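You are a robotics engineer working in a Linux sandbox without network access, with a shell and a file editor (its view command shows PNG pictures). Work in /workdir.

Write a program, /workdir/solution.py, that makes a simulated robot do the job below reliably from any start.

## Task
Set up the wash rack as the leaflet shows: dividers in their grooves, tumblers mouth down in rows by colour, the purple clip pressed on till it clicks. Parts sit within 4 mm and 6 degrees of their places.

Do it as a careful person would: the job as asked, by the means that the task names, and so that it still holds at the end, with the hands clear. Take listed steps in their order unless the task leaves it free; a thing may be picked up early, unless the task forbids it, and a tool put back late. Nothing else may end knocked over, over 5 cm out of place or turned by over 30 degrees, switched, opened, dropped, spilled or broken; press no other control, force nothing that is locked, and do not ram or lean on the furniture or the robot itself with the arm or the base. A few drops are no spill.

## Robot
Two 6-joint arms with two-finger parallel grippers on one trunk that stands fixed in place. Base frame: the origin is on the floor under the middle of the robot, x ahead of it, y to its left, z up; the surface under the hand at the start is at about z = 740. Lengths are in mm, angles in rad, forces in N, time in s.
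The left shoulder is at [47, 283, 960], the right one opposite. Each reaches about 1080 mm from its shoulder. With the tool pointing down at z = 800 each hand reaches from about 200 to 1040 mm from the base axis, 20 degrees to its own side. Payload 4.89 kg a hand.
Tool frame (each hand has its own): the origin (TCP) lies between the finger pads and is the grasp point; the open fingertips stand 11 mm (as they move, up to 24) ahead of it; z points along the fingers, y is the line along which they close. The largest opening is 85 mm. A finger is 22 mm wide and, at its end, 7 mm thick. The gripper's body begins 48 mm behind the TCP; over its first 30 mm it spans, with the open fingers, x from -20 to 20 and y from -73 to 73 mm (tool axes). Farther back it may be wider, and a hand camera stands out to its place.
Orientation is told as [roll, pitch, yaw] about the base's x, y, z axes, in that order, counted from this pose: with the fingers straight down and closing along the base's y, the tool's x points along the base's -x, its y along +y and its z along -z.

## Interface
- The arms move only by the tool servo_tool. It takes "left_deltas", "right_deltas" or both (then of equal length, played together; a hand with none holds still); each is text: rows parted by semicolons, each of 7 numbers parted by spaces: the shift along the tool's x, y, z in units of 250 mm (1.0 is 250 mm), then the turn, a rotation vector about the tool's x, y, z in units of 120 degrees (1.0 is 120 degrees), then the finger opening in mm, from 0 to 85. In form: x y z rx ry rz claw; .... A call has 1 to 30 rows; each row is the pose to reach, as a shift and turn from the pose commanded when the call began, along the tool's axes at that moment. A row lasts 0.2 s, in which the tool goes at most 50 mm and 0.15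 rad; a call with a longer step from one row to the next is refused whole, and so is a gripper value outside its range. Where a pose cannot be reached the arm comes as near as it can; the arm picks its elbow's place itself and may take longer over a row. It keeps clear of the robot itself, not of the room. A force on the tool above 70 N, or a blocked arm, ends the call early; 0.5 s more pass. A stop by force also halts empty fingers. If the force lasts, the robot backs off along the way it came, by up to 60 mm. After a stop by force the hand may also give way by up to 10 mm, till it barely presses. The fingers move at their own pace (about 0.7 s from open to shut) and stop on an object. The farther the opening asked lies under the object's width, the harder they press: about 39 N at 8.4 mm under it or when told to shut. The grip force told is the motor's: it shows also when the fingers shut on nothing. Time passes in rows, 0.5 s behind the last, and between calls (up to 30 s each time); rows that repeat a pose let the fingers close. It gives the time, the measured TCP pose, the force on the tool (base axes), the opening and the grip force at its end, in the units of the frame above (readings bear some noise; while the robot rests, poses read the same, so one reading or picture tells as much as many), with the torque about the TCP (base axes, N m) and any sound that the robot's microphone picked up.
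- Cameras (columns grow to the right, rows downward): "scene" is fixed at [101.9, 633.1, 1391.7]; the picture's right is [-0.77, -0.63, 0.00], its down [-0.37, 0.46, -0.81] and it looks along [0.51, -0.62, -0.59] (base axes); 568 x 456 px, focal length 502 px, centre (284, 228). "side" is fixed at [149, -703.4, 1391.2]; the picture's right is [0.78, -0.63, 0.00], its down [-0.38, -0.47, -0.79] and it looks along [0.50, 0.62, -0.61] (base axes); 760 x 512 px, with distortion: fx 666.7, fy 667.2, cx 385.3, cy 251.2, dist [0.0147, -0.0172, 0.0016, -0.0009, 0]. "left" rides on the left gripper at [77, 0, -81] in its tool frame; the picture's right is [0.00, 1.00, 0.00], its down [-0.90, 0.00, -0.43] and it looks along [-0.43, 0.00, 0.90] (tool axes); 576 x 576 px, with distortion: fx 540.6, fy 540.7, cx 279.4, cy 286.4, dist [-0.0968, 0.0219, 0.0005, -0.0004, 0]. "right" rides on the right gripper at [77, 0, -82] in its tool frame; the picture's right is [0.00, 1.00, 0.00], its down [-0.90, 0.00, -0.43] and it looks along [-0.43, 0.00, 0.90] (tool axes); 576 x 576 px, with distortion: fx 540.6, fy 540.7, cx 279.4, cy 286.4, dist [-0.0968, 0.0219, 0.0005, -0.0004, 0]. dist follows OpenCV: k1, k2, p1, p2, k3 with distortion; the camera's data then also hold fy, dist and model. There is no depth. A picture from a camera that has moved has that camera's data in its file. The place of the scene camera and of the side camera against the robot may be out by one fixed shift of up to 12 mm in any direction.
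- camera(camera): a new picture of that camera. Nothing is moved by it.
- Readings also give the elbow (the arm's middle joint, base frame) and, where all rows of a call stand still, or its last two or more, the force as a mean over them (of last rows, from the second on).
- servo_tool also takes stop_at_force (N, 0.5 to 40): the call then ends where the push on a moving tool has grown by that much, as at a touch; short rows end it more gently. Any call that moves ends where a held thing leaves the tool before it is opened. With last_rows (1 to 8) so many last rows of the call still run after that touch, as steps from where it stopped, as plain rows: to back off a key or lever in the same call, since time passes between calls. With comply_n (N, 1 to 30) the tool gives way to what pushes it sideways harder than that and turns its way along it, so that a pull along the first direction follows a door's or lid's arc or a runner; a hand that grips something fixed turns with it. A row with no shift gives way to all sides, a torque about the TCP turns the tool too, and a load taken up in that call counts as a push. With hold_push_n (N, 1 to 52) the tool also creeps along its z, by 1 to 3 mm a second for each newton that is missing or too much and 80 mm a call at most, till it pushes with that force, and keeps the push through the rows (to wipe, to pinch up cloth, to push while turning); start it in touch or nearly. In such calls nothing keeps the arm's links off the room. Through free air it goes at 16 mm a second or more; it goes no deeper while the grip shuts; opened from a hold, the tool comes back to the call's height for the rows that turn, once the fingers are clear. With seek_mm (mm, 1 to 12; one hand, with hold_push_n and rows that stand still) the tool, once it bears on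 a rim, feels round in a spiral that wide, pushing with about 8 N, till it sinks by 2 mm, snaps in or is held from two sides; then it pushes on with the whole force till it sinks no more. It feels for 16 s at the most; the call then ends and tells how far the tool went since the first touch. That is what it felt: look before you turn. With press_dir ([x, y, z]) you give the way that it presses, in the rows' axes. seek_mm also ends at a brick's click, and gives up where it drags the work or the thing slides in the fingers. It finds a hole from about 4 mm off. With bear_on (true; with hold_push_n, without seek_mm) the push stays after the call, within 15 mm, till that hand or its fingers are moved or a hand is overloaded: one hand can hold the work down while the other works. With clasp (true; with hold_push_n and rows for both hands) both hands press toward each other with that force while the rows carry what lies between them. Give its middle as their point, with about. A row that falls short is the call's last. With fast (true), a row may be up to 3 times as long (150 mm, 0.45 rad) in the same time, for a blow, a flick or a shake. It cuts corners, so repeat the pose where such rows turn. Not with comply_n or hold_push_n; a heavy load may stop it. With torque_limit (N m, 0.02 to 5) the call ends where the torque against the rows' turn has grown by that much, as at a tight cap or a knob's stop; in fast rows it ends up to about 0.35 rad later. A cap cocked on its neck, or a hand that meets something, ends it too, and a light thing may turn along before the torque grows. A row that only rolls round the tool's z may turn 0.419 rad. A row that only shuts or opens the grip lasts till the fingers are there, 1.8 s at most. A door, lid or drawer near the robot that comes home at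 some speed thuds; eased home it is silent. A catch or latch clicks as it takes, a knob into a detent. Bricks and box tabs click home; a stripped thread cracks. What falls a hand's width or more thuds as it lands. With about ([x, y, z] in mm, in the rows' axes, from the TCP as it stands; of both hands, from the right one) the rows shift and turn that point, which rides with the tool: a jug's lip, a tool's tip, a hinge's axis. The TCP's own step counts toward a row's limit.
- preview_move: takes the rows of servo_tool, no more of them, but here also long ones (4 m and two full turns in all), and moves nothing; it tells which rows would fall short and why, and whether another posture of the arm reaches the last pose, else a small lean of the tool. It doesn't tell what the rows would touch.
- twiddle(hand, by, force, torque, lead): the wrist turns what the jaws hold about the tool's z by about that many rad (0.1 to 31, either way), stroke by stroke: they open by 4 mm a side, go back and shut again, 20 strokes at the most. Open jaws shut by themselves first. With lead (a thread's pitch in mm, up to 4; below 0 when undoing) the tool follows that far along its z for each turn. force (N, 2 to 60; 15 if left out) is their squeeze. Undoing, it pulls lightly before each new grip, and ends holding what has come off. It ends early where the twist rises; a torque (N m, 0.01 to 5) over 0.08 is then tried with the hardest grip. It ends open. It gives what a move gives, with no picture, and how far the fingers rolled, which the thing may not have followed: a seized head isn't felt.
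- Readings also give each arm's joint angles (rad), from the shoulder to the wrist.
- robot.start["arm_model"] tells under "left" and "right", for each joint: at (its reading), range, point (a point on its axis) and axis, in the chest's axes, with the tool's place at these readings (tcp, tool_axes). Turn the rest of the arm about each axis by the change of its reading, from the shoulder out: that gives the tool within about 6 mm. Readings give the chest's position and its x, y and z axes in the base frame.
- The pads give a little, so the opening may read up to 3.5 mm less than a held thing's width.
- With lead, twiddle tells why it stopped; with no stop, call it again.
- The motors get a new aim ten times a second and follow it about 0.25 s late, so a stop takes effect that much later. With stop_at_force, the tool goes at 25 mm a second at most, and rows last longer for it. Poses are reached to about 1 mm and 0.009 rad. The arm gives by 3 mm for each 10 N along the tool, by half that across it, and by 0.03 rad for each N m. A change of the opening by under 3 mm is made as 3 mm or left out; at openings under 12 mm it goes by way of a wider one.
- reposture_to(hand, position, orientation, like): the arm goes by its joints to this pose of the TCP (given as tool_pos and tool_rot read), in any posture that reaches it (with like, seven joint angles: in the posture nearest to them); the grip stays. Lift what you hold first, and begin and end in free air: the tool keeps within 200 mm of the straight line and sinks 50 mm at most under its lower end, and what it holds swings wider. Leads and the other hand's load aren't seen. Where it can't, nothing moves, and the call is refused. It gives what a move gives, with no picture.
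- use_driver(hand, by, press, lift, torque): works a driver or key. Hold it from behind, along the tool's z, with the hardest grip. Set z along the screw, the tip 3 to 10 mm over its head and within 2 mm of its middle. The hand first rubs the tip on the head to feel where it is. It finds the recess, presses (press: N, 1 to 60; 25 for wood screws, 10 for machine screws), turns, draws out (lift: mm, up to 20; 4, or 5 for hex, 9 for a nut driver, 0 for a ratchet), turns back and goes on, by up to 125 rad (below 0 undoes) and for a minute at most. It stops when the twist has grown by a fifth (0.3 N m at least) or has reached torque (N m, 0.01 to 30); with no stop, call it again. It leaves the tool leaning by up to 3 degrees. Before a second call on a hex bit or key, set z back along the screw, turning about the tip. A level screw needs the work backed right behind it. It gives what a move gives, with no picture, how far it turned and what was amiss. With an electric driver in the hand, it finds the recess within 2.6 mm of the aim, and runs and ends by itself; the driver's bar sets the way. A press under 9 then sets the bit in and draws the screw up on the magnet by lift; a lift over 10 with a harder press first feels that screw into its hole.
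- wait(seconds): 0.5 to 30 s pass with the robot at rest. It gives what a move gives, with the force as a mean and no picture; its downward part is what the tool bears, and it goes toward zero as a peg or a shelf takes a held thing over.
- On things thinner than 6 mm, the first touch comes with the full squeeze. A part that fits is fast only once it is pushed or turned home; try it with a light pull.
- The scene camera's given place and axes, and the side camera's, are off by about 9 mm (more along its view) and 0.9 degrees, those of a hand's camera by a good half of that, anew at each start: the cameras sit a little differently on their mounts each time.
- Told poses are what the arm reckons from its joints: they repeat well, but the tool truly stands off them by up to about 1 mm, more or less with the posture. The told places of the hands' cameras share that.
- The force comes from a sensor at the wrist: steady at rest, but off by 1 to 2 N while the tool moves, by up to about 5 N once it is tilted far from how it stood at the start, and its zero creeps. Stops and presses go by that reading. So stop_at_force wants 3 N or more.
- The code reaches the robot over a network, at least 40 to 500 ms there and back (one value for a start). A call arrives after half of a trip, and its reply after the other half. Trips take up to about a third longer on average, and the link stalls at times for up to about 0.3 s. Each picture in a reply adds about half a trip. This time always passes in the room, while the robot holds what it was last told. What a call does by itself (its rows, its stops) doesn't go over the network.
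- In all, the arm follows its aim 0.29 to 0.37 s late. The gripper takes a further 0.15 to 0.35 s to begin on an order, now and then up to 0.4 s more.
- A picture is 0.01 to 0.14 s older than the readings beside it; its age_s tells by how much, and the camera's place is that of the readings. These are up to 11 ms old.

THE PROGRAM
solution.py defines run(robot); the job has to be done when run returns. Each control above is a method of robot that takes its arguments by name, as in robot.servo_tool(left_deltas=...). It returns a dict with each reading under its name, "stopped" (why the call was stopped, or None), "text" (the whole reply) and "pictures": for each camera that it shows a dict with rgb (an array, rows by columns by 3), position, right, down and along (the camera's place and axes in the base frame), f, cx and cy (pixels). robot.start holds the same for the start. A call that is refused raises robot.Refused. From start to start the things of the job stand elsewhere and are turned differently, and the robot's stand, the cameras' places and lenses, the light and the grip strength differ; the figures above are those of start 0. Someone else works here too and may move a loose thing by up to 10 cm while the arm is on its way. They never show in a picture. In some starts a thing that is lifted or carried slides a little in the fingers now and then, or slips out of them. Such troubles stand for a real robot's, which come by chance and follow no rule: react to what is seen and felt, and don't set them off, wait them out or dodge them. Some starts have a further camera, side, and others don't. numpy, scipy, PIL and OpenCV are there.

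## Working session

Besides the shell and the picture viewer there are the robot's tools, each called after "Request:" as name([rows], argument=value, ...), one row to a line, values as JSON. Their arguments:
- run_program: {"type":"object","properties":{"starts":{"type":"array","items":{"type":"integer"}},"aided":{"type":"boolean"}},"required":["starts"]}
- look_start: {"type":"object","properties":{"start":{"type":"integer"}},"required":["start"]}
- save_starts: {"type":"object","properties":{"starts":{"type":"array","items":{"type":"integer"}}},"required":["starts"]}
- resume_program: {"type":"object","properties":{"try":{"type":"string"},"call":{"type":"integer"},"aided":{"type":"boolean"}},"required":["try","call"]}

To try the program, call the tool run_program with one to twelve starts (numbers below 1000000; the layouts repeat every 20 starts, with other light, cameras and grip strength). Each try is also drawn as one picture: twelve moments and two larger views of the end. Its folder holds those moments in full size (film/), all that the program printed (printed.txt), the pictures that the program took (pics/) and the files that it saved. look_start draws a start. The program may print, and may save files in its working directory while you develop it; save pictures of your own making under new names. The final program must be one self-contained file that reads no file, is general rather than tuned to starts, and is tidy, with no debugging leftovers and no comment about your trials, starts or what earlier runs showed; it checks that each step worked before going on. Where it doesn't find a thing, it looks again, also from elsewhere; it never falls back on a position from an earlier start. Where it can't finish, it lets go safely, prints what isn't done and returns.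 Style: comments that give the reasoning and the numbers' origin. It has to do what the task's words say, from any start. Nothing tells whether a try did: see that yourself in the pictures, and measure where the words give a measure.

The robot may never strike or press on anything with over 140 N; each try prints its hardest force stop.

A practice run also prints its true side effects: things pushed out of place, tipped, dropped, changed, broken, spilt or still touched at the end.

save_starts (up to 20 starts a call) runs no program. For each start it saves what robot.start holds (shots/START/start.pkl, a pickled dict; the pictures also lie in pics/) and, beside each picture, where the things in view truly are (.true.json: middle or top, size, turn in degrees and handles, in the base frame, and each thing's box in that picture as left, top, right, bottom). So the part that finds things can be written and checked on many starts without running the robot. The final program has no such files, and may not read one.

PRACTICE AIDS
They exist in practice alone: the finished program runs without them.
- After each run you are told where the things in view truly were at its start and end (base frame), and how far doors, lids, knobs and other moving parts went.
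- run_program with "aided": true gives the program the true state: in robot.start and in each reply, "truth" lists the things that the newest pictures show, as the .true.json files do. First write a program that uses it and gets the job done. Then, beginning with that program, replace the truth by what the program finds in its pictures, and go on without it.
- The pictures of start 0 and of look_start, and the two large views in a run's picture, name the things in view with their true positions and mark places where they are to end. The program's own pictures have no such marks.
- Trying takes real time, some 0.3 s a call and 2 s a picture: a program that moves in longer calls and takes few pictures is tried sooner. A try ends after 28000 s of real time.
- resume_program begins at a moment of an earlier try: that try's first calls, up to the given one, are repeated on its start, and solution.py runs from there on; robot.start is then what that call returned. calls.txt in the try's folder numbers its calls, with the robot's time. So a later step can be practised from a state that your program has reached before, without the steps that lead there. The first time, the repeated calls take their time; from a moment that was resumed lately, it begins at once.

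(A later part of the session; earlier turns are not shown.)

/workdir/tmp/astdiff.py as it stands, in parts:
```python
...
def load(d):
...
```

Request:
run_program(starts=[117,118,119,120,121,122,123,124,125,126,127,128], aided=false)

```text
start 117: the program ran to its end; ended at 866 s after 432 calls; force stops 0; side effects: none; picture: runs/030_start117/film.png
truly, at the start (base frame, mm): 
truly, at the end (base frame, mm): wash rack middle [718.0, -48.0, 774.0], turned 155.0 degrees; divider middle [750.0, -62.0, 771.0], turned -115.0 degrees; divider middle [733.0, -16.0, 771.0], turned -25.0 degrees; divider middle [686.0, -33.0, 771.0], turned -115.0 degrees; divider middle [704.0, -80.0, 771.0], turned -25.0 degrees; tumbler middle [689.0, -111.0, 789.0], turned -93.0 degrees; tumbler middle [626.0, -82.0, 789.0], turned -107.0 degrees; tumbler middle [754.0, -141.0, 789.0], turned -86.0 degrees; tumbler middle [718.0, -47.0, 789.0], turned -80.0 degrees; tumbler middle [782.0, -77.0, 789.0], turned -25.0 degrees; tumbler middle [655.0, -19.0, 789.0], turned -86.0 degrees; tumbler middle [811.0, -14.0, 789.0], turned -20.0 degrees; tumbler middle [684.0, 45.0, 789.0], turned -73.0 degrees; tumbler middle [748.0, 16.0, 789.0], turned -7.0 degrees; rack clip middle [762.0, 49.0, 802.0], turned 155.0 degrees
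Trouble: the orange tumbler slipped out of the hand
The rack is set up.

start 118: the program ran to its end; ended at 944 s after 414 calls; force stops 0; side effects: none; picture: runs/030_start118/film.png
truly, at the start (base frame, mm): 
truly, at the end (base frame, mm): wash rack middle [661.0, 9.0, 774.0], turned 89.0 degrees; divider middle [661.0, -27.0, 771.0], turned 0.0 degrees; divider middle [626.0, 9.0, 771.0], turned -91.0 degrees; divider middle [662.0, 43.0, 771.0], turned 0.0 degrees; divider middle [696.0, 9.0, 771.0], turned -90.0 degrees; tumbler middle [591.0, 9.0, 789.0], turned -80.0 degrees; tumbler middle [590.0, -61.0, 789.0], turned -73.0 degrees; tumbler middle [592.0, 80.0, 789.0], turned 11.0 degrees; tumbler middle [661.0, 10.0, 789.0], turned -79.0 degrees; tumbler middle [661.0, 78.0, 789.0], turned -39.0 degrees; tumbler middle [661.0, -61.0, 789.0], turned -72.0 degrees; tumbler middle [731.0, 9.0, 789.0], turned -75.0 degrees; tumbler middle [730.0, -62.0, 789.0], turned -73.0 degrees; tumbler middle [731.0, 79.0, 789.0], turned -54.0 degrees; rack clip middle [767.0, 7.0, 802.0], turned 90.0 degrees
Trouble: the purple clip was not between the fingers
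Trouble: the green tumbler slipped out of the hand
The rack is set up.

start 119: the program ran to its end; ended at 677 s after 352 calls; force stops 0; side effects: none; picture: runs/030_start119/film.png
truly, at the start (base frame, mm): 
truly, at the end (base frame, mm): wash rack middle [707.0, -118.0, 774.0], turned -72.0 degrees; divider middle [696.0, -85.0, 771.0], turned 18.0 degrees; divider middle [673.0, -129.0, 771.0], turned -72.0 degrees; divider middle [718.0, -152.0, 771.0], turned 18.0 degrees; divider middle [740.0, -108.0, 771.0], turned -72.0 degrees; tumbler middle [774.0, -96.0, 789.0], turned -25.0 degrees; tumbler middle [795.0, -164.0, 789.0], turned -119.0 degrees; tumbler middle [753.0, -30.0, 789.0], turned -57.0 degrees; tumbler middle [728.0, -185.0, 789.0], turned -144.0 degrees; tumbler middle [687.0, -52.0, 789.0], turned -80.0 degrees; tumbler middle [707.0, -118.0, 789.0], turned -36.0 degrees; tumbler middle [661.0, -206.0, 789.0], turned -73.0 degrees; tumbler middle [641.0, -140.0, 789.0], turned -54.0 degrees; tumbler middle [620.0, -72.0, 789.0], turned -27.0 degrees; rack clip middle [606.0, -150.0, 802.0], turned 108.0 degrees
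The rack is set up.

start 120: the program ran to its end; ended at 681 s after 361 calls; force stops 0; side effects: none; picture: runs/030_start120/film.png
truly, at the start (base frame, mm): 
truly, at the end (base frame, mm): wash rack middle [630.0, 19.0, 774.0], turned 39.0 degrees; divider middle [603.0, -3.0, 771.0], turned -51.0 degrees; divider middle [651.0, -9.0, 771.0], turned 39.0 degrees; divider middle [657.0, 41.0, 771.0], turned -51.0 degrees; divider middle [607.0, 46.0, 771.0], turned 39.0 degrees; tumbler middle [587.0, 75.0, 789.0], turned -78.0 degrees; tumbler middle [641.0, 118.0, 789.0], turned -62.0 degrees; tumbler middle [532.0, 31.0, 789.0], turned -12.0 degrees; tumbler middle [630.0, 20.0, 789.0], turned -111.0 degrees; tumbler middle [575.0, -24.0, 789.0], turned -76.0 degrees; tumbler middle [683.0, 62.0, 789.0], turned -34.0 degrees; tumbler middle [620.0, -79.0, 789.0], turned -106.0 degrees; tumbler middle [728.0, 9.0, 789.0], turned -69.0 degrees; tumbler middle [674.0, -36.0, 789.0], turned -97.0 degrees; rack clip middle [696.0, -63.0, 802.0], turned -141.0 degrees
The rack is set up.

start 121: the program ran to its end; ended at 858 s after 393 calls; force stops 0; side effects: none; picture: runs/030_start121/film.png
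truly, at the start (base frame, mm): 
truly, at the end (base frame, mm): wash rack middle [712.0, 11.0, 774.0], turned -28.0 degrees; divider middle [680.0, 28.0, 771.0], turned 62.0 degrees; divider middle [727.0, 43.0, 771.0], turned -28.0 degrees; divider middle [742.0, -5.0, 771.0], turned 62.0 degrees; divider middle [695.0, -19.0, 771.0], turned -27.0 degrees; tumbler middle [744.0, 74.0, 789.0], turned -18.0 degrees; tumbler middle [806.0, 42.0, 789.0], turned -78.0 degrees; tumbler middle [683.0, 106.0, 789.0], turned 23.0 degrees; tumbler middle [712.0, 13.0, 789.0], turned -93.0 degrees; tumbler middle [651.0, 44.0, 789.0], turned -81.0 degrees; tumbler middle [775.0, -21.0, 789.0], turned -146.0 degrees; tumbler middle [680.0, -49.0, 789.0], turned -15.0 degrees; tumbler middle [741.0, -84.0, 789.0], turned -59.0 degrees; tumbler middle [618.0, -18.0, 789.0], turned -23.0 degrees; rack clip middle [663.0, -83.0, 802.0], turned 152.0 degrees
Trouble: the green tumbler slipped out of the hand
The rack is set up.

start 122: the program ran to its end; ended at 604 s after 320 calls; force stops 0; side effects: none; picture: runs/030_start122/film.png
truly, at the start (base frame, mm): 
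truly, at the end (base frame, mm): wash rack middle [654.0, -55.0, 774.0], turned 78.0 degrees; divider middle [646.0, -89.0, 771.0], turned -12.0 degrees; divider middle [688.0, -62.0, 771.0], turned -102.0 degrees; divider middle [661.0, -20.0, 771.0], turned -12.0 degrees; divider middle [619.0, -47.0, 771.0], turned -101.0 degrees; tumbler middle [598.0, 28.0, 789.0], turned 7.0 degrees; tumbler middle [586.0, -41.0, 789.0], turned -81.0 degrees; tumbler middle [571.0, -110.0, 789.0], turned -96.0 degrees; tumbler middle [654.0, -54.0, 789.0], turned -78.0 degrees; tumbler middle [640.0, -122.0, 789.0], turned -80.0 degrees; tumbler middle [668.0, 15.0, 789.0], turned -7.0 degrees; tumbler middle [736.0, 1.0, 789.0], turned -4.0 degrees; tumbler middle [723.0, -68.0, 789.0], turned -109.0 degrees; tumbler middle [708.0, -137.0, 789.0], turned -103.0 degrees; rack clip middle [757.0, -76.0, 802.0], turned -101.0 degrees
The rack is set up.

start 123: the program ran to its end; ended at 748 s after 408 calls; force stops 0; side effects: none; picture: runs/030_start123/film.png
truly, at the start (base frame, mm): 
truly, at the end (base frame, mm): wash rack middle [761.0, 48.0, 774.0], turned 126.0 degrees; divider middle [781.0, 21.0, 771.0], turned 36.0 degrees; divider middle [732.0, 28.0, 771.0], turned -53.0 degrees; divider middle [740.0, 77.0, 771.0], turned 37.0 degrees; divider middle [789.0, 70.0, 771.0], turned -54.0 degrees; tumbler middle [705.0, 7.0, 789.0], turned -21.0 degrees; tumbler middle [663.0, 63.0, 789.0], turned -156.0 degrees; tumbler middle [747.0, -50.0, 789.0], turned -13.0 degrees; tumbler middle [720.0, 105.0, 789.0], turned -116.0 degrees; tumbler middle [803.0, -8.0, 789.0], turned -35.0 degrees; tumbler middle [762.0, 49.0, 789.0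], turned -94.0 degrees; tumbler middle [859.0, 33.0, 789.0], turned -46.0 degrees; tumbler middle [776.0, 146.0, 789.0], turned -136.0 degrees; tumbler middle [816.0, 90.0, 789.0], turned -74.0 degrees; rack clip middle [846.0, 111.0, 802.0], turned 126.0 degrees
Trouble: the purple clip was not between the fingers
Trouble: the red tumbler slipped out of the hand
Trouble: the orange tumbler slipped out of the hand
The rack is set up.

start 124: the program ran to its end; ended at 576 s after 334 calls; force stops 0; side effects: tr clip on the floor; picture: runs/030_start124/film.png
truly, at the start (base frame, mm): 
truly, at the end (base frame, mm): 
Trouble: the purple clip slipped out of the hand
Trouble: the purple clip slipped out of the hand
Trouble: one purple clip is nowhere to be seen
Trouble: one purple clip is nowhere to be seen
Trouble: one purple clip is nowhere to be seen
Trouble: one purple clip is nowhere to be seen
Trouble: one purple clip is nowhere to be seen
Not done: purple clip, red tumbler, red tumbler, red tumbler, green tumbler, green tumbler, green tumbler, orange tumbler, orange tumbler, orange tumbler, the clip's click

start 125: the program ran to its end; ended at 767 s after 324 calls; force stops 0; side effects: none; picture: runs/030_start125/film.png
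truly, at the start (base frame, mm): 
truly, at the end (base frame, mm): wash rack middle [655.0, 99.0, 774.0], turned 41.0 degrees; divider middle [629.0, 76.0, 771.0], turned -49.0 degrees; divider middle [678.0, 74.0, 771.0], turned 41.0 degrees; divider middle [681.0, 122.0, 771.0], turned -48.0 degrees; divider middle [631.0, 126.0, 771.0], turned 41.0 degrees; tumbler middle [556.0, 105.0, 789.0], turned -79.0 degrees; tumbler middle [661.0, 200.0, 789.0], turned 13.0 degrees; tumbler middle [608.0, 152.0, 789.0], turned -16.0 degrees; tumbler middle [707.0, 146.0, 789.0], turned -99.0 degrees; tumbler middle [602.0, 53.0, 789.0], turned -69.0 degrees; tumbler middle [655.0, 99.0, 789.0], turned -83.0 degrees; tumbler middle [649.0, 1.0, 789.0], turned -141.0 degrees; tumbler middle [701.0, 46.0, 789.0], turned -160.0 degrees; tumbler middle [754.0, 93.0, 789.0], turned -50.0 degrees; rack clip middle [725.0, 20.0, 802.0], turned -139.0 degrees; divider holder middle [665.0, 412.0, 751.0], turned -116.0 degrees
The rack is set up.

start 126: the program ran to its end; ended at 703 s after 378 calls; force stops 0; side effects: none; picture: runs/030_start126/film.png
truly, at the start (base frame, mm): 
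truly, at the end (base frame, mm): wash rack middle [838.0, 70.0, 774.0], turned -164.0 degrees; divider middle [872.0, 80.0, 771.0], turned -74.0 degrees; divider middle [828.0, 104.0, 771.0], turned 16.0 degrees; divider middle [805.0, 60.0, 771.0], turned -74.0 degrees; divider middle [847.0, 37.0, 771.0], turned 16.0 degrees; tumbler middle [859.0, 2.0, 789.0], turned -111.0 degrees; tumbler middle [790.0, -16.0, 789.0], turned -58.0 degrees; tumbler middle [926.0, 22.0, 789.0], turned -63.0 degrees; tumbler middle [772.0, 51.0, 789.0], turned -21.0 degrees; tumbler middle [907.0, 89.0, 789.0], turned -104.0 degrees; tumbler middle [838.0, 71.0, 789.0], turned -20.0 degrees; tumbler middle [752.0, 119.0, 789.0], turned -15.0 degrees; tumbler middle [821.0, 137.0, 789.0], turned -43.0 degrees; tumbler middle [886.0, 156.0, 789.0], turned -36.0 degrees; rack clip middle [809.0, 172.0, 802.0], turned -164.0 degrees
Trouble: the green tumbler is not where it was
The rack is set up.

start 127: the program ran to its end; ended at 808 s after 363 calls; force stops 0; side effects: none; picture: runs/030_start127/film.png
truly, at the start (base frame, mm): 
truly, at the end (base frame, mm): wash rack middle [812.0, 79.0, 774.0], turned -9.0 degrees; divider middle [777.0, 84.0, 771.0], turned -99.0 degrees; divider middle [807.0, 45.0, 771.0], turned -9.0 degrees; divider middle [847.0, 74.0, 771.0], turned -99.0 degrees; divider middle [817.0, 113.0, 771.0], turned -9.0 degrees; tumbler middle [823.0, 149.0, 789.0], turned -101.0 degrees; tumbler middle [893.0, 138.0, 789.0], turned -130.0 degrees; tumbler middle [754.0, 160.0, 789.0], turned -67.0 degrees; tumbler middle [813.0, 79.0, 789.0], turned -77.0 degrees; tumbler middle [744.0, 90.0, 789.0], turned -100.0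 degrees; tumbler middle [881.0, 69.0, 789.0], turned -60.0 degrees; tumbler middle [801.0, 11.0, 789.0], turned 14.0 degrees; tumbler middle [872.0, -1.0, 789.0], turned -55.0 degrees; tumbler middle [733.0, 21.0, 789.0], turned 10.0 degrees; rack clip middle [796.0, -26.0, 802.0], turned -8.0 degrees
Trouble: the red tumbler is not where it was
The rack is set up.

start 128: the program ran to its end; ended at 827 s after 404 calls; force stops 0; side effects: none; picture: runs/030_start128/film.png
truly, at the start (base frame, mm): 
truly, at the end (base frame, mm): wash rack middle [725.0, 102.0, 774.0], turned 96.0 degrees; divider middle [728.0, 67.0, 771.0], turned 6.0 degrees; divider middle [690.0, 98.0, 771.0], turned -84.0 degrees; divider middle [721.0, 136.0, 771.0], turned 6.0 degrees; divider middle [759.0, 106.0, 771.0], turned -84.0 degrees; tumbler middle [663.0, 26.0, 789.0], turned -82.0 degrees; tumbler middle [648.0, 165.0, 789.0], turned 20.0 degrees; tumbler middle [655.0, 95.0, 789.0], turned -48.0 degrees; tumbler middle [733.0, 33.0, 789.0], turned -92.0 degrees; tumbler middle [725.0, 102.0, 789.0], turned -45.0 degrees; tumbler middle [717.0, 172.0, 789.0], turned 11.0 degrees; tumbler middle [787.0, 182.0, 789.0], turned -66.0 degrees; tumbler middle [794.0, 110.0, 789.0], turned -112.0 degrees; tumbler middle [802.0, 40.0, 789.0], turned -64.0 degrees; rack clip middle [830.0, 114.0, 802.0], turned -84.0 degrees
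Trouble: the green tumbler is not where it was
The rack is set up.
```

View /workdir/runs/030_start124/film.png

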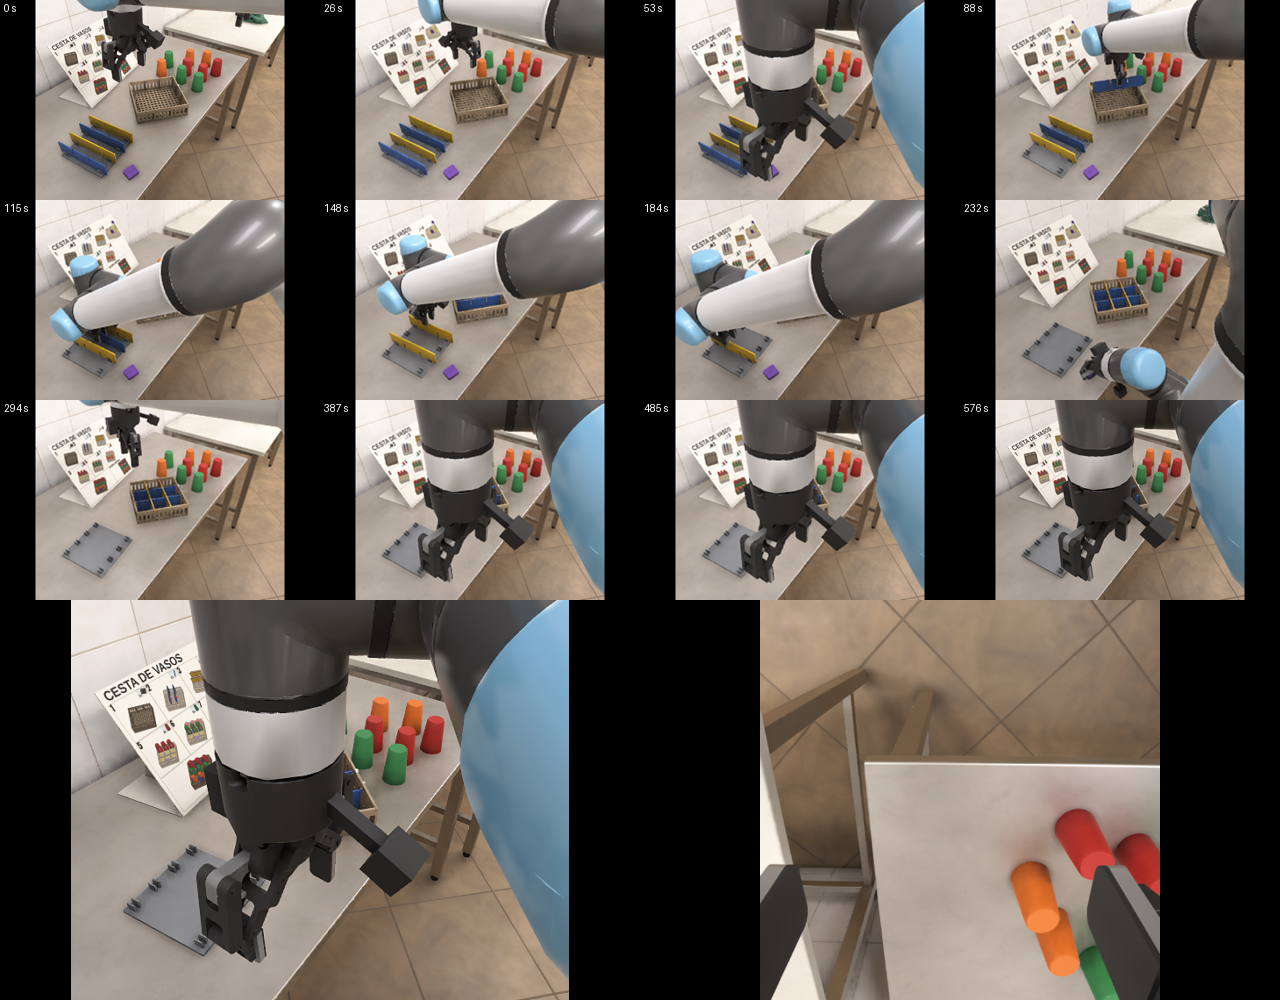

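```bash
cd /workdir && cp solution.py tmp/solution_final_030.py && rm -rf tmp/src_bak_030 && cp -r src tmp/src_bak_030 && ls runs/030_start124 runs/030_start124/pics | head -120; cut -c1-260 runs/030_start124/calls.txt | sed -n 95,190p
```

```text
runs/030_start124:
calls.txt
film
film.png
pics
printed.txt
solution.py

runs/030_start124/pics:
000_left.json
000_left.png
000_right.json
000_right.png
000_scene.json
000_scene.png
000_side.json
000_side.png
003_right.json
003_right.png
007_left.json
007_left.png
010_left.json
010_left.png
012_left.json
012_left.png
015_left.json
015_left.png
017_left.json
017_left.png
020_left.json
020_left.png
024_right.json
024_right.png
027_right.json
027_right.png
029_right.json
029_right.png
032_right.json
032_right.png
034_right.json
034_right.png
038_left.json
038_left.png
040_left.json
040_left.png
043_left.json
043_left.png
045_left.json
045_left.png
048_left.json
048_left.png
050_left.json
050_left.png
053_left.json
053_left.png
062_left.json
062_left.png
072_left.json
072_left.png
074_left.json
074_left.png
077_left.json
077_left.png
087_left.json
087_left.png
098_left.json
098_left.png
100_left.json
100_left.png
102_left.json
102_left.png
111_left.json
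111_left.png
123_left.json
123_left.png
125_left.json
125_left.png
127_left.json
127_left.png
136_left.json
136_left.png
147_left.json
147_left.png
149_left.json
149_left.png
154_left.json
154_left.png
163_left.json
163_left.png
165_left.json
165_left.png
167_left.json
167_left.png
170_left.json
170_left.png
172_left.json
172_left.png
176_left.json
176_left.png
184_left.json
184_left.png
186_left.json
186_left.png
189_left.json
189_left.png
191_left.json
191_left.png
194_right.json
194_right.png
196_right.json
196_right.png
200_left.json
200_left.png
202_left.json
202_left.png
204_left.json
204_left.png
207_right.json
207_right.png
210_right.json
95 171.1 s servo_tool
96 172.8 s servo_tool
97 173.9 s servo_tool
98 175.8 s servo_tool
99 175.9 s camera
100 178.9 s servo_tool
101 179.0 s camera
102 181.6 s servo_tool
103 181.6 s camera
104 183.8 s servo_tool
105 184.9 s servo_tool
106 187.5 s servo_tool
107 189.2 s servo_tool
108 192.2 s servo_tool
109 195.9 s servo_tool
110 195.9 s camera
111 198.3 s servo_tool
112 199.4 s servo_tool
113 200.6 s servo_tool
114 201.7 s servo_tool
115 205.6 s servo_tool
116 207.3 s servo_tool
117 209.0 s servo_tool
118 210.1 s servo_tool
119 212.1 s servo_tool
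120 212.1 s camera
121 215.4 s servo_tool
122 215.5 s camera
123 219.2 s servo_tool
124 222.2 s servo_tool
125 223.3 s servo_tool
126 223.3 s camera
127 224.5 s servo_tool
128 225.6 s servo_tool
129 228.3 s servo_tool
130 230.3 s servo_tool
131 231.9 s servo_tool
132 233.5 s servo_tool
133 236.4 s servo_tool
134 236.4 s camera
135 239.6 s servo_tool
136 239.7 s camera
137 242.9 s servo_tool
138 243.0 s camera
139 246.2 s servo_tool
140 246.3 s camera
141 249.8 s servo_tool
142 249.9 s camera
143 253.6 s servo_tool
144 256.5 s servo_tool
145 257.7 s servo_tool
146 257.7 s camera
147 258.9 s servo_tool
148 261.6 s servo_tool
149 263.6 s servo_tool
150 266.5 s servo_tool
151 269.6 s servo_tool
152 272.9 s servo_tool
153 272.9 s camera
154 274.7 s servo_tool
155 274.8 s camera
156 276.9 s servo_tool
157 277.0 s camera
158 280.4 s servo_tool
159 280.4 s camera
160 283.8 s servo_tool
161 286.5 s servo_tool
162 286.6 s camera
163 288.7 s servo_tool
164 288.8 s camera
165 290.8 s servo_tool
166 293.9 s servo_tool
167 294.0 s camera
168 296.3 s servo_tool
169 296.4 s camera
170 300.0 s servo_tool
171 300.1 s camera
172 304.2 s servo_tool
173 307.2 s servo_tool
174 307.2 s camera
175 309.6 s servo_tool
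176 309.7 s camera
177 312.3 s servo_tool
178 314.8 s servo_tool
179 314.9 s camera
180 317.0 s servo_tool
181 317.1 s camera
182 320.7 s servo_tool
183 320.8 s camera
184 323.9 s servo_tool
185 327.0 s servo_tool
186 327.1 s camera
187 329.5 s servo_tool
188 329.5 s camera
189 332.7 s servo_tool
190 335.1 s servo_tool
```

```bash
cd /workdir && ls runs/030_start124/film; ls runs/030_start124/pics | grep png; cat tmp/hook.py; cat tmp/s.sh; python - <<'E'
import json,glob
for f in sorted(glob.glob('runs/030_start124/pics/*_left.json')):
    n=int(f.split('/')[-1][:3])
    if 120<=n<=190:
        d=json.load(open(f)); print(n,[round(x) for x in d['position']],[round(x,2) for x in d['along']])
E
bash tmp/s.sh 025 64 200 | tail -60
```

```text
00_0s.png
01_26s.png
02_53s.png
03_88s.png
04_115s.png
05_148s.png
06_184s.png
07_232s.png
08_294s.png
09_387s.png
10_485s.png
11_576s.png
000_left.png
000_right.png
000_scene.png
000_side.png
003_right.png
007_left.png
010_left.png
012_left.png
015_left.png
017_left.png
020_left.png
024_right.png
027_right.png
029_right.png
032_right.png
034_right.png
038_left.png
040_left.png
043_left.png
045_left.png
048_left.png
050_left.png
053_left.png
062_left.png
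072_left.png
074_left.png
077_left.png
087_left.png
098_left.png
100_left.png
102_left.png
111_left.png
123_left.png
125_left.png
127_left.png
136_left.png
147_left.png
149_left.png
154_left.png
163_left.png
165_left.png
167_left.png
170_left.png
172_left.png
176_left.png
184_left.png
186_left.png
189_left.png
191_left.png
194_right.png
196_right.png
200_left.png
202_left.png
204_left.png
207_right.png
210_right.png
213_left.png
215_left.png
217_left.png
221_right.png
223_right.png
226_left.png
228_left.png
230_left.png
234_right.png
236_right.png
239_left.png
241_left.png
243_left.png
247_right.png
249_right.png
252_left.png
254_left.png
256_left.png
260_right.png
262_right.png
265_left.png
267_left.png
269_left.png
272_right.png
275_right.png
278_left.png
280_left.png
282_left.png
285_right.png
287_right.png
291_left.png
293_left.png
295_left.png
298_right.png
300_right.png
303_left.png
306_left.png
308_left.png
311_right.png
313_right.png
316_left.png
318_left.png
320_left.png
324_right.png
326_right.png
329_left.png
331_left.png
333_left.png
336_right.png
338_right.png
342_left.png
344_left.png
346_left.png
349_right.png
351_right.png
354_left.png
356_left.png
359_left.png
362_right.png
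364_right.png
367_left.png
369_left.png
371_left.png
374_right.png
377_right.png

import pickle, traceback
np.set_printoptions(precision=2, suppress=True, linewidth=170)
_run = run
LOG = []
class _Spy:
    def __init__(s, robot):
        s._r = robot; s.start = dict(robot.start, arm_model={'left':{'point':[[60,420,0]]},'right':{'point':[[60,-420,0]]}}) if 'arm_model' not in robot.start else robot.start; s.Refused = robot.Refused; s.n = 0; s.last = {k: v for k, v in robot.start.items() if k not in ('pictures', 'arm_model')}; s.f = open('trace.txt', 'w', buffering=1); s.g = open('log2.pkl', 'wb'); s.k = 0
    def __getattr__(s, name):
        def call(**kw):
            r = getattr(s._r, name)(**kw); s.n += 1
            if name == 'camera':
                p = dict(r['pictures'][kw['camera']]); p['rgb'] = cv2.imencode('.png', p['rgb'])[1]
                LOG.append(0); pickle.dump((s.last, p, kw['camera'], s.n), s.g); s.g.flush(); print(s.n, 'PIC', len(LOG) - 1, kw['camera'], file=s.f)
            elif 'time_s' in r:
                s.last = r; h = 'left' if 'left_deltas' in kw else 'right'
                extra = [l for l in r['text'].split('\n') if not l.startswith(('left_', 'right_', 'time_s', 'chest', 'left joints', 'right joints'))]
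                print(s.n, r['time_s'], name[:5], h[0], r[h + '_tool_pos'], r[h + '_tool_rot'], 'F', r[h + '_force'], 'gap', r[h + '_finger_gap'], r[h + '_grasp_force'], {k: v for k, v in kw.items() if 'deltas' not in k} or '', extra or '', file=s.f)
            return r
        return call
FITS = []
_fit = fit_part
def fit_part(part, pose, views, *a, **k):
    r = _fit(part, pose, views, *a, **k)
    FITS.append((len(LOG) - 1, len(views), part.colour, (pose.p, pose.R), (r[0].p, r[0].R), r[1]))
    return r
STATES = {}
def _pp(P): return (P.p.tolist(), P.R.tolist())
def get_state(J):
    J.parts()
    part = lambda q: (q.colour, _pp(q.pose), q.standing)
    return dict(rack=_pp(J.rack), loose=[part(q) for q in J.loose], seated={PLACES.index(k): part(q) for k, q in J.seated.items()},
                slots=[_pp(q) for q in J.slots], footing=np.array(J.footing).tolist(), clicked=J.clicked, mislaid=J.mislaid and (J.mislaid[0], J.mislaid[1].tolist()),
                arms={a.name: (a.fix.tolist(), a.neutral.tolist(), float(a.table), float(a.opening), _pp(a.mount)) for a in (J.left, J.right)})
def set_state(J, S):
    def part(t):
        q = KINDS[t[0]](t[0], Pose(*t[1])); q.standing = t[2]; return q
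    J.rack = Pose(*S['rack']); J.loose = [part(t) for t in S['loose']]; J.seated = {PLACES[k]: part(t) for k, t in S['seated'].items()}
    J.slots = [Pose(*q) for q in S['slots']]; J.footing = list(np.array(S['footing'])); J.clicked = S['clicked']; J.mislaid = S['mislaid'] and (S['mislaid'][0], np.array(S['mislaid'][1]))
    for a in (J.left, J.right): f, n, a.table, a.opening, *m = S['arms'][a.name]; a.mount = Pose(*m[0]) if m else MOUNT; a.fix = np.array(f); a.neutral = np.array(n, np.float32)
_next = Job.next_step
def _next_step(J):
    if not J.footing and 'RESUME' in globals():
        set_state(J, RESUME)
        for a in (J.left, J.right): dbg('cal', a.name, a.fix, J.rack.p)
    if J.footing: STATES[J.left.robot.n] = get_state(J); print('   = STATE', J.left.robot.n, file=J.left.robot.f)
    return _next(J)
Job.next_step = _next_step
def run(robot):
    spy = _Spy(robot)
    if 'RESUME' in globals(): spy.n = RESUME['n']
    global dbg
    def dbg(*a): print('   #', *a, file=spy.f)
    try: _run(spy)
    except Exception: print(traceback.format_exc()[-900:]); print(traceback.format_exc(), file=spy.f)
#!/bin/bash
# s.sh run start : the dbg lines of a try
grep "#\|Error\|heard" /workdir/runs/$(printf %03d $1)_start$2/trace.txt | sed 's/^ *# //' | cut -c1-${3:-170}
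123 [615, 91, 1066] [0.41, -0.13, -0.9]
125 [572, 367, 1172] [0.43, 0.07, -0.9]
127 [731, 394, 1045] [0.18, 0.02, -0.98]
136 [669, 70, 971] [0.33, -0.28, -0.9]
147 [616, 93, 1066] [0.41, -0.14, -0.9]
149 [409, 348, 1171] [0.43, 0.08, -0.9]
154 [486, 420, 830] [0.91, -0.24, -0.34]
163 [404, 353, 1146] [0.42, 0.08, -0.9]
165 [534, 480, 936] [0.37, -0.47, -0.8]
167 [487, 362, 936] [0.59, 0.11, -0.8]
170 [571, 268, 935] [0.18, 0.58, -0.8]
172 [413, 348, 1172] [0.42, 0.08, -0.9]
176 [487, 416, 829] [0.91, -0.22, -0.34]
184 [410, 337, 1146] [0.42, 0.06, -0.9]
186 [497, 314, 1145] [0.43, 0.03, -0.9]
189 [513, 470, 1145] [0.4, 0.17, -0.9]grep: /workdir/runs/021_start64/trace.txt: No such file or directory
```

```bash
cd /workdir && grep -l "clip slipped" runs/02[4-9]_*/printed.txt runs/030_*/printed.txt | while read f; do echo $f $(grep -c "clip slipped" $f); done; for r in 024 025 026 027 028 029 030; do echo $r $(cat runs/${r}_*/printed.txt | grep -c "tumbler slipped") $(cat runs/${r}_*/printed.txt | grep -c "divider slipped") $(cat runs/${r}_*/printed.txt | grep -c "clip slipped"); done
```

```text
runs/024_start48/printed.txt 1
runs/024_start49/printed.txt 1
runs/025_start49/printed.txt 1
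runs/025_start64/printed.txt 1
runs/030_start124/printed.txt 2
024 4 1 2
025 4 2 2
026 7 3 0
027 3 2 0
028 7 2 0
029 3 0 0
030 5 0 2
```

```bash
cd /workdir && grep -n -B14 -A3 "left the tool" runs/025_start64/trace.txt | cut -c1-230 | tail -40; echo; for r in 024_start48 024_start49 025_start49; do echo == $r; grep -n -B5 "left the tool" runs/$r/trace.txt | cut -c1-210; done
```

```text
174-127 PIC 33 left
175-   # stock [] 9
176-   # shift purple 3.83 [ 0.68 -0.18 -0.71] [ 0.35 -0.61 -0.71] [612.78 326.77 758.79] [0. 0. 1.]
177-128 232.7 servo l [592.3, 392.6, 872.3] [0.005, -0.78, -0.26] F [-0.2, -1.6, 1.9] gap 60.0 0.1  
178-129 235.6 servo l [593.3, 392.3, 824.9] [-0.004, -0.787, -0.255] F [0.2, -2.3, 1.2] gap 60.0 0.0 {'stop_at_force': 6} 
179-130 236.8 servo l [593.2, 391.1, 825.1] [-0.001, -0.785, -0.255] F [0.5, -2.1, 1.3] gap 60.0 0.1  
180-131 PIC 34 left
181-   # aim [-0.01 -0.25  0.29] 0.99
182-132 238.2 servo l [594.3, 392.1, 805.5] [-0.002, -0.785, -0.266] F [1.0, -1.3, 1.4] gap 60.0 0.0  
183-133 239.4 servo l [593.2, 391.2, 805.4] [0.011, -0.784, -0.265] F [0.2, -1.4, 1.7] gap 60.0 0.0  
184-134 240.6 servo l [593.2, 392.5, 805.6] [-0.002, -0.785, -0.255] F [0.1, -1.2, 1.2] gap 60.0 0.0  
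185-135 243.4 servo l [593.6, 391.3, 765.1] [0.0, -0.785, -0.257] F [1.1, -1.4, 2.5] gap 60.0 0.0 {'stop_at_force': 5} 
186-136 245.4 servo l [593.6, 391.4, 765.1] [0.0, -0.785, -0.257] F [1.3, -1.5, 2.3] gap 40.1 27.6  
187-137 248.4 servo l [594.2, 391.1, 870.5] [0.0, -0.785, -0.257] F [0.7, -1.7, 0.1] gap 40.1 27.7  
188:138 251.1 servo l [597.8, 373.2, 893.0] [-0.691, -0.26, 0.723] F [-0.3, -1.2, 0.8] gap 0.0 22.4  ['heard: thud, thud', 'stopped in row 10 (left hand): the held thing left the tool; the commanded pose is now the measured one']
189-   # TROUBLE the purple clip slipped out of the hand
190-   = STATE 138
191-139 254.1 servo l [482.6, 354.1, 1063.3] [-0.002, 0.002, 0.162] F [-0.2, -0.7, 1.0] gap 85.2 0.2  

== 024_start48
339-   # aim [ 0.73 -0.22  1.51] 0.86
340-247 438.7 servo l [574.0, 28.8, 807.2] [0.004, -0.393, -3.142] F [-0.3, -0.8, 0.2] gap 59.2 0.1  
341-248 441.5 servo l [574.3, 28.6, 766.3] [0.004, -0.393, -3.142] F [0.1, -0.8, 0.4] gap 59.2 0.1 {'stop_at_force': 5} 
342-249 444.0 servo l [574.3, 28.6, 766.2] [-0.002, -0.393, -3.14] F [-0.1, -0.4, 0.6] gap 40.0 25.6  
343-250 446.9 servo l [574.1, 29.1, 868.3] [-0.002, -0.395, -3.14] F [-0.2, -0.3, -0.6] gap 40.0 25.8  
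344:251 451.5 servo l [569.0, 112.5, 884.1] [-0.421, -0.356, -1.093] F [1.0, -1.0, -0.7] gap 2.8 2.1  ['heard: thud', 'stopped in row 20 (left hand): the held thing left the tool; the commanded pose is now the 
== 024_start49
200-146 299.8 servo l [556.4, 26.1, 815.8] [-0.002, -0.007, -0.534] F [-0.9, -0.2, -0.1] gap 35.3 0.1  
201-147 301.1 servo l [556.2, 24.9, 815.5] [0.002, 0.003, -0.536] F [-0.8, -0.2, -0.3] gap 35.3 0.1  
202-148 303.8 servo l [556.4, 25.0, 776.1] [0.0, 0.002, -0.536] F [-0.8, -0.4, 0.3] gap 35.3 0.2 {'stop_at_force': 5} 
203-149 305.9 servo l [556.4, 25.0, 776.0] [0.0, 0.002, -0.536] F [-1.0, -0.3, 0.0] gap 13.7 42.7  
204-150 308.9 servo l [555.9, 25.2, 881.7] [0.0, 0.002, -0.536] F [-0.9, 0.1, -1.3] gap 13.7 42.7  
205:151 311.0 servo l [616.7, -68.0, 881.8] [0.005, 0.003, -1.325] F [-0.8, 0.4, -0.4] gap 0.0 31.4  ['heard: thud', 'stopped in row 7 (left hand): the held thing left the tool; the commanded pose is now the me
== 025_start49
187-135 266.6 servo l [546.5, 261.1, 807.3] [0.003, -0.394, 2.77] F [-1.3, -0.6, 0.0] gap 59.1 0.0  
188-136 267.9 servo l [546.4, 260.3, 807.1] [0.003, -0.394, 2.77] F [-1.3, -0.7, -0.3] gap 59.1 0.0  
189-137 270.8 servo l [546.9, 259.8, 766.7] [0.003, -0.394, 2.77] F [-1.0, -0.6, -0.3] gap 59.1 0.0 {'stop_at_force': 5} 
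190-138 272.8 servo l [547.1, 259.8, 766.8] [0.002, -0.389, 2.775] F [-1.0, -0.6, 0.5] gap 40.0 42.9  
191-139 276.0 servo l [547.1, 260.0, 871.4] [0.002, -0.389, 2.775] F [-0.7, -0.7, -0.9] gap 40.0 42.9  
192:140 279.7 servo l [546.8, 184.4, 889.2] [0.19, -0.368, 1.276] F [-1.0, 0.0, -0.4] gap 0.0 30.4  ['heard: thud', 'stopped in row 16 (left hand): the held thing left the tool; the commanded pose is now the me
```

```bash
cd /workdir && python - <<'E'
from PIL import Image
r='runs/030_start124/pics/'
fs=['149_left','154_left','163_left','167_left','176_left','184_left']
W=420
M=Image.new('RGB',(W*3,W*2))
for i,f in enumerate(fs): M.paste(Image.open(r+f+'.png').resize((W,W)),((i%3)*W,(i//3)*W))
M.save('tmp/a.png')
E
```

```text
(no output)
```

View /workdir/tmp/a.png

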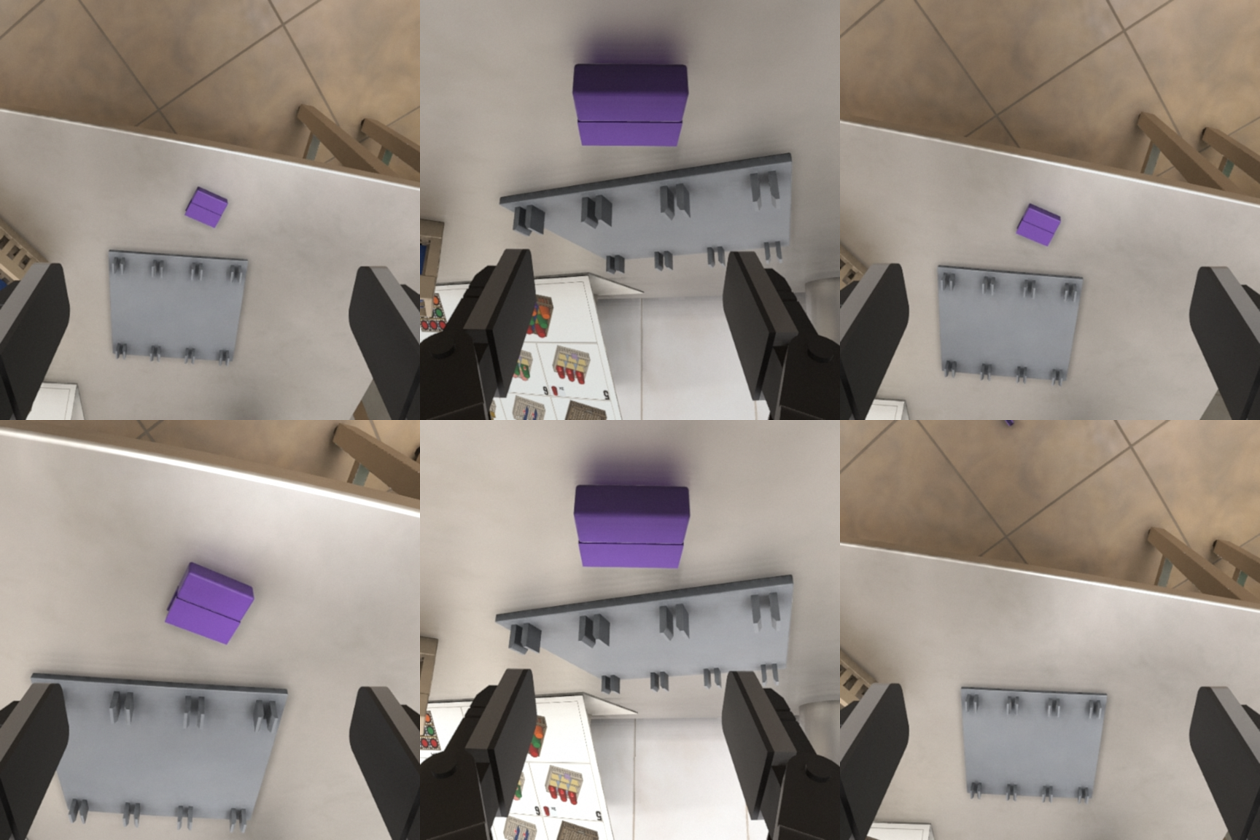

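```bash
cd /workdir && for r in 024_start48 024_start49 025_start49; do echo == $r; grep -A40 "left the tool" runs/$r/trace.txt | grep "left the tool\|#" | cut -c1-170 | head -8; done; sed -n 1,60p tmp/inj.py; cat tmp/m.py; grep -n "def mkjob" -A25 tmp/t15.py
```

```text
== 024_start48
251 451.5 servo l [569.0, 112.5, 884.1] [-0.421, -0.356, -1.093] F [1.0, -1.0, -0.7] gap 2.8 2.1  ['heard: thud', 'stopped in row 20 (left hand): the held thing left the 
   # TROUBLE the purple clip slipped out of the hand
   # hunt purple [569.   112.5  735.48] [array([561.,  67., 765.])]
   # locate (array([571.2 ,  61.81, 745.44]), array([1.  , 0.01, 0.02]), array([-0.02,  0.01,  1.  ])) 0.9450757575757576
   # shift purple 0.62 [ 0.24  0.1  -0.97] [ 0.18 -0.18 -0.97] [531.2   21.81 743.78] [1. 0. 0.]
   # aim [-0.67 -0.33  2.01] 0.97
   # hunt purple [531.2   21.81 735.48] [array([521.,  26., 765.])]
   # locate (array([531.09,  21.04, 745.7 ]), array([-1.  ,  0.  ,  0.02]), array([ 0.01, -0.01, -1.  ])) 0.9887218045112782
== 024_start49
151 311.0 servo l [616.7, -68.0, 881.8] [0.005, 0.003, -1.325] F [-0.8, 0.4, -0.4] gap 0.0 31.4  ['heard: thud', 'stopped in row 7 (left hand): the held thing left the to
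   # TROUBLE the purple clip slipped out of the hand
   # hunt purple [616.7  -68.   739.51] [array([ 591., -115.,  770.])]
   # locate (array([ 599.31, -124.59,  746.78]), array([ 1.  , -0.01, -0.01]), array([-0.01, -0.  ,  1.  ])) 0.8187022900763359
   # shift purple 6.54 [ 0.55  0.67 -0.5 ] [ 0.43 -0.25 -0.87] [ 579.31 -184.59  759.01] [0. 0. 1.]
   # aim [ 0.04  0.04 -0.37] 0.7
   # TROUBLE the left hand was short of its goal
   # shift purple 16.44 [ 0.56  0.66 -0.5 ] [ 0.43 -0.25 -0.87] [ 579.35 -184.55  759.01] [0. 0. 1.]
== 025_start49
140 279.7 servo l [546.8, 184.4, 889.2] [0.19, -0.368, 1.276] F [-1.0, 0.0, -0.4] gap 0.0 30.4  ['heard: thud', 'stopped in row 16 (left hand): the held thing left the to
   # TROUBLE the purple clip slipped out of the hand
   # hunt purple [546.8  184.4  739.42] [array([586., 276., 769.])]
   # locate (array([598.92, 278.6 , 747.22]), array([-1.  ,  0.01,  0.  ]), array([ 0.01,  0.  , -1.  ])) 0.9775280898876404
   # stock [] 9
   # shift purple 7.96 [-0.37  0.1  -0.92] [-0.   -0.92 -0.38] [538.92 178.6  758.92] [0. 0. 1.]
   # aim [-0.12 -0.28 -0.52] 1.0
   # hunt purple [538.92 178.6  739.42] [array([535., 179., 769.])]
# practice only: drops one part on purpose, and ends the try once that step is done
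INJ = dict(kind=Divider, done=False)
_take = Job.take
def _take_and_drop(J, arm, part, grasp):
    src = part.pose
    _take(J, arm, part, grasp)
    if isinstance(part, INJ['kind']) and not INJ['done']:
        INJ['done'] = len(J.seated) + 1
        rng = np.random.default_rng(int(abs(J.rack.p[0] * 1000 + arm.fix[0] * 1e4)))
        mode = rng.choice(list(MODES))
        if mode == 'B': P = src * Pose((rng.normal() * 5, rng.choice([-1, 1]) * rng.uniform(12, 28), rng.uniform(20, 70)), turn(EZ, rng.normal() * .05))
        if mode == 'A': P = src * Pose((0, 0, rng.uniform(60, 100)), turn(EZ, rng.normal() * .15) @ turn(EY, rng.normal() * .1))
        if mode == 'C': P = Pose(J.free_spots(part, 50)[0] + 70 * EZ, src.R @ turn(EX, rng.choice([-.3, .3])))
        if mode == 'F':
            far = max(J.slots, key=lambda q: q.p[1]); o = far.R[:, 1] * np.sign(far.R[1, 1])
            P = Pose(far.p + 50 * o + 50 * EZ, turn(far.R[:, 0] * np.sign(np.cross(EZ, o) @ far.R[:, 0]), .5) @ src.R)
        if mode == 'L': P = src * Pose((rng.normal() * 5, rng.choice([-1, 1]) * 22, 30), turn(EX, rng.choice([-1, 1]) * .35))
        if mode == 'D': P = Pose(J.rack.p + np.r_[rng.normal(size=2) * 30, 106], turn(EZ, rng.normal() * .4) @ src.R)
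        if mode == 'T': P = Pose(src.p + np.r_[rng.normal(size=2) * 8, 95], turn(turn(EZ, rng.uniform(0, 7))[0], rng.uniform(.25, .45)) @ src.R)
        dbg('INJECT', mode, P.p)
        arm.travel(P * arm.held.inv()); arm.part = None; arm.grip(min(85, grasp.width + 25))
        raise Mislaid(part, arm.pose.p, 'was dropped for practice')
Job.take = _take_and_drop
_ns = Job.next_step
Job.next_step = lambda J: None if INJ['done'] and len(J.seated) >= INJ['done'] else _ns(J)
DROPS = lambda rng: (4, int(rng.integers(5,9)), int(rng.integers(9,14))); SHARE=(0.0,1.0); LAST=99
17:def mkjob(s):
18-    r,parts,cl=LAY[s]; J=Job(Rb); J.rack=Pose(*r); J.loose=[KINDS[c](c,Pose(p,R)) for c,p,R in parts]
19-    J.note_slots([p.pose for p in J.loose if isinstance(p,Divider)])
20-    J.footing=[J.rack([x,y,0]) for x in(-109,109) for y in(-109,109)]+[p.pose.p for p in J.loose]
21-    return J,cl
22-if __name__=='__main__':
23-  for s in range(20):
24-    J,cl=mkjob(s); C=Clip('purple'); C.pose=C.resting(np.array([*cl[:2],740]),np.eye(3)); J.loose.append(C); t=time.time(); o=[]
25-    for place in PLACES:
26-        pl=[(plan[0]+3*k,arm,part,*plan[1:]) for part in J.loose if part.colour==place.colour for k,arm in enumerate(J.arms_for(part.colour,part.centre)) for plan in [Planner(arm,J.blocks(part)).carry(part,part.pose,J.goals(part,place))] if plan]
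27-        if not pl: o.append('XX'); continue
28-        c,arm,part,g,goal=min(pl,key=lambda p:p[0]); J.loose.remove(part); J.seated[place]=part
29-        o.append(f"{c:.1f}{arm.name[0]}{np.degrees(np.arccos(-(goal*g.pose).R[2,2])):.0f}"+('e' if isinstance(part,Clip) and g.width>30 else '')+(f'@{g.pose.p[0]:.0f}' if isinstance(part,Divider) and abs(g.pose.p[0])>8 else ''))
30-    print(s,J.rack.p[:2].round(),' '.join(o),round(time.time()-t))
```

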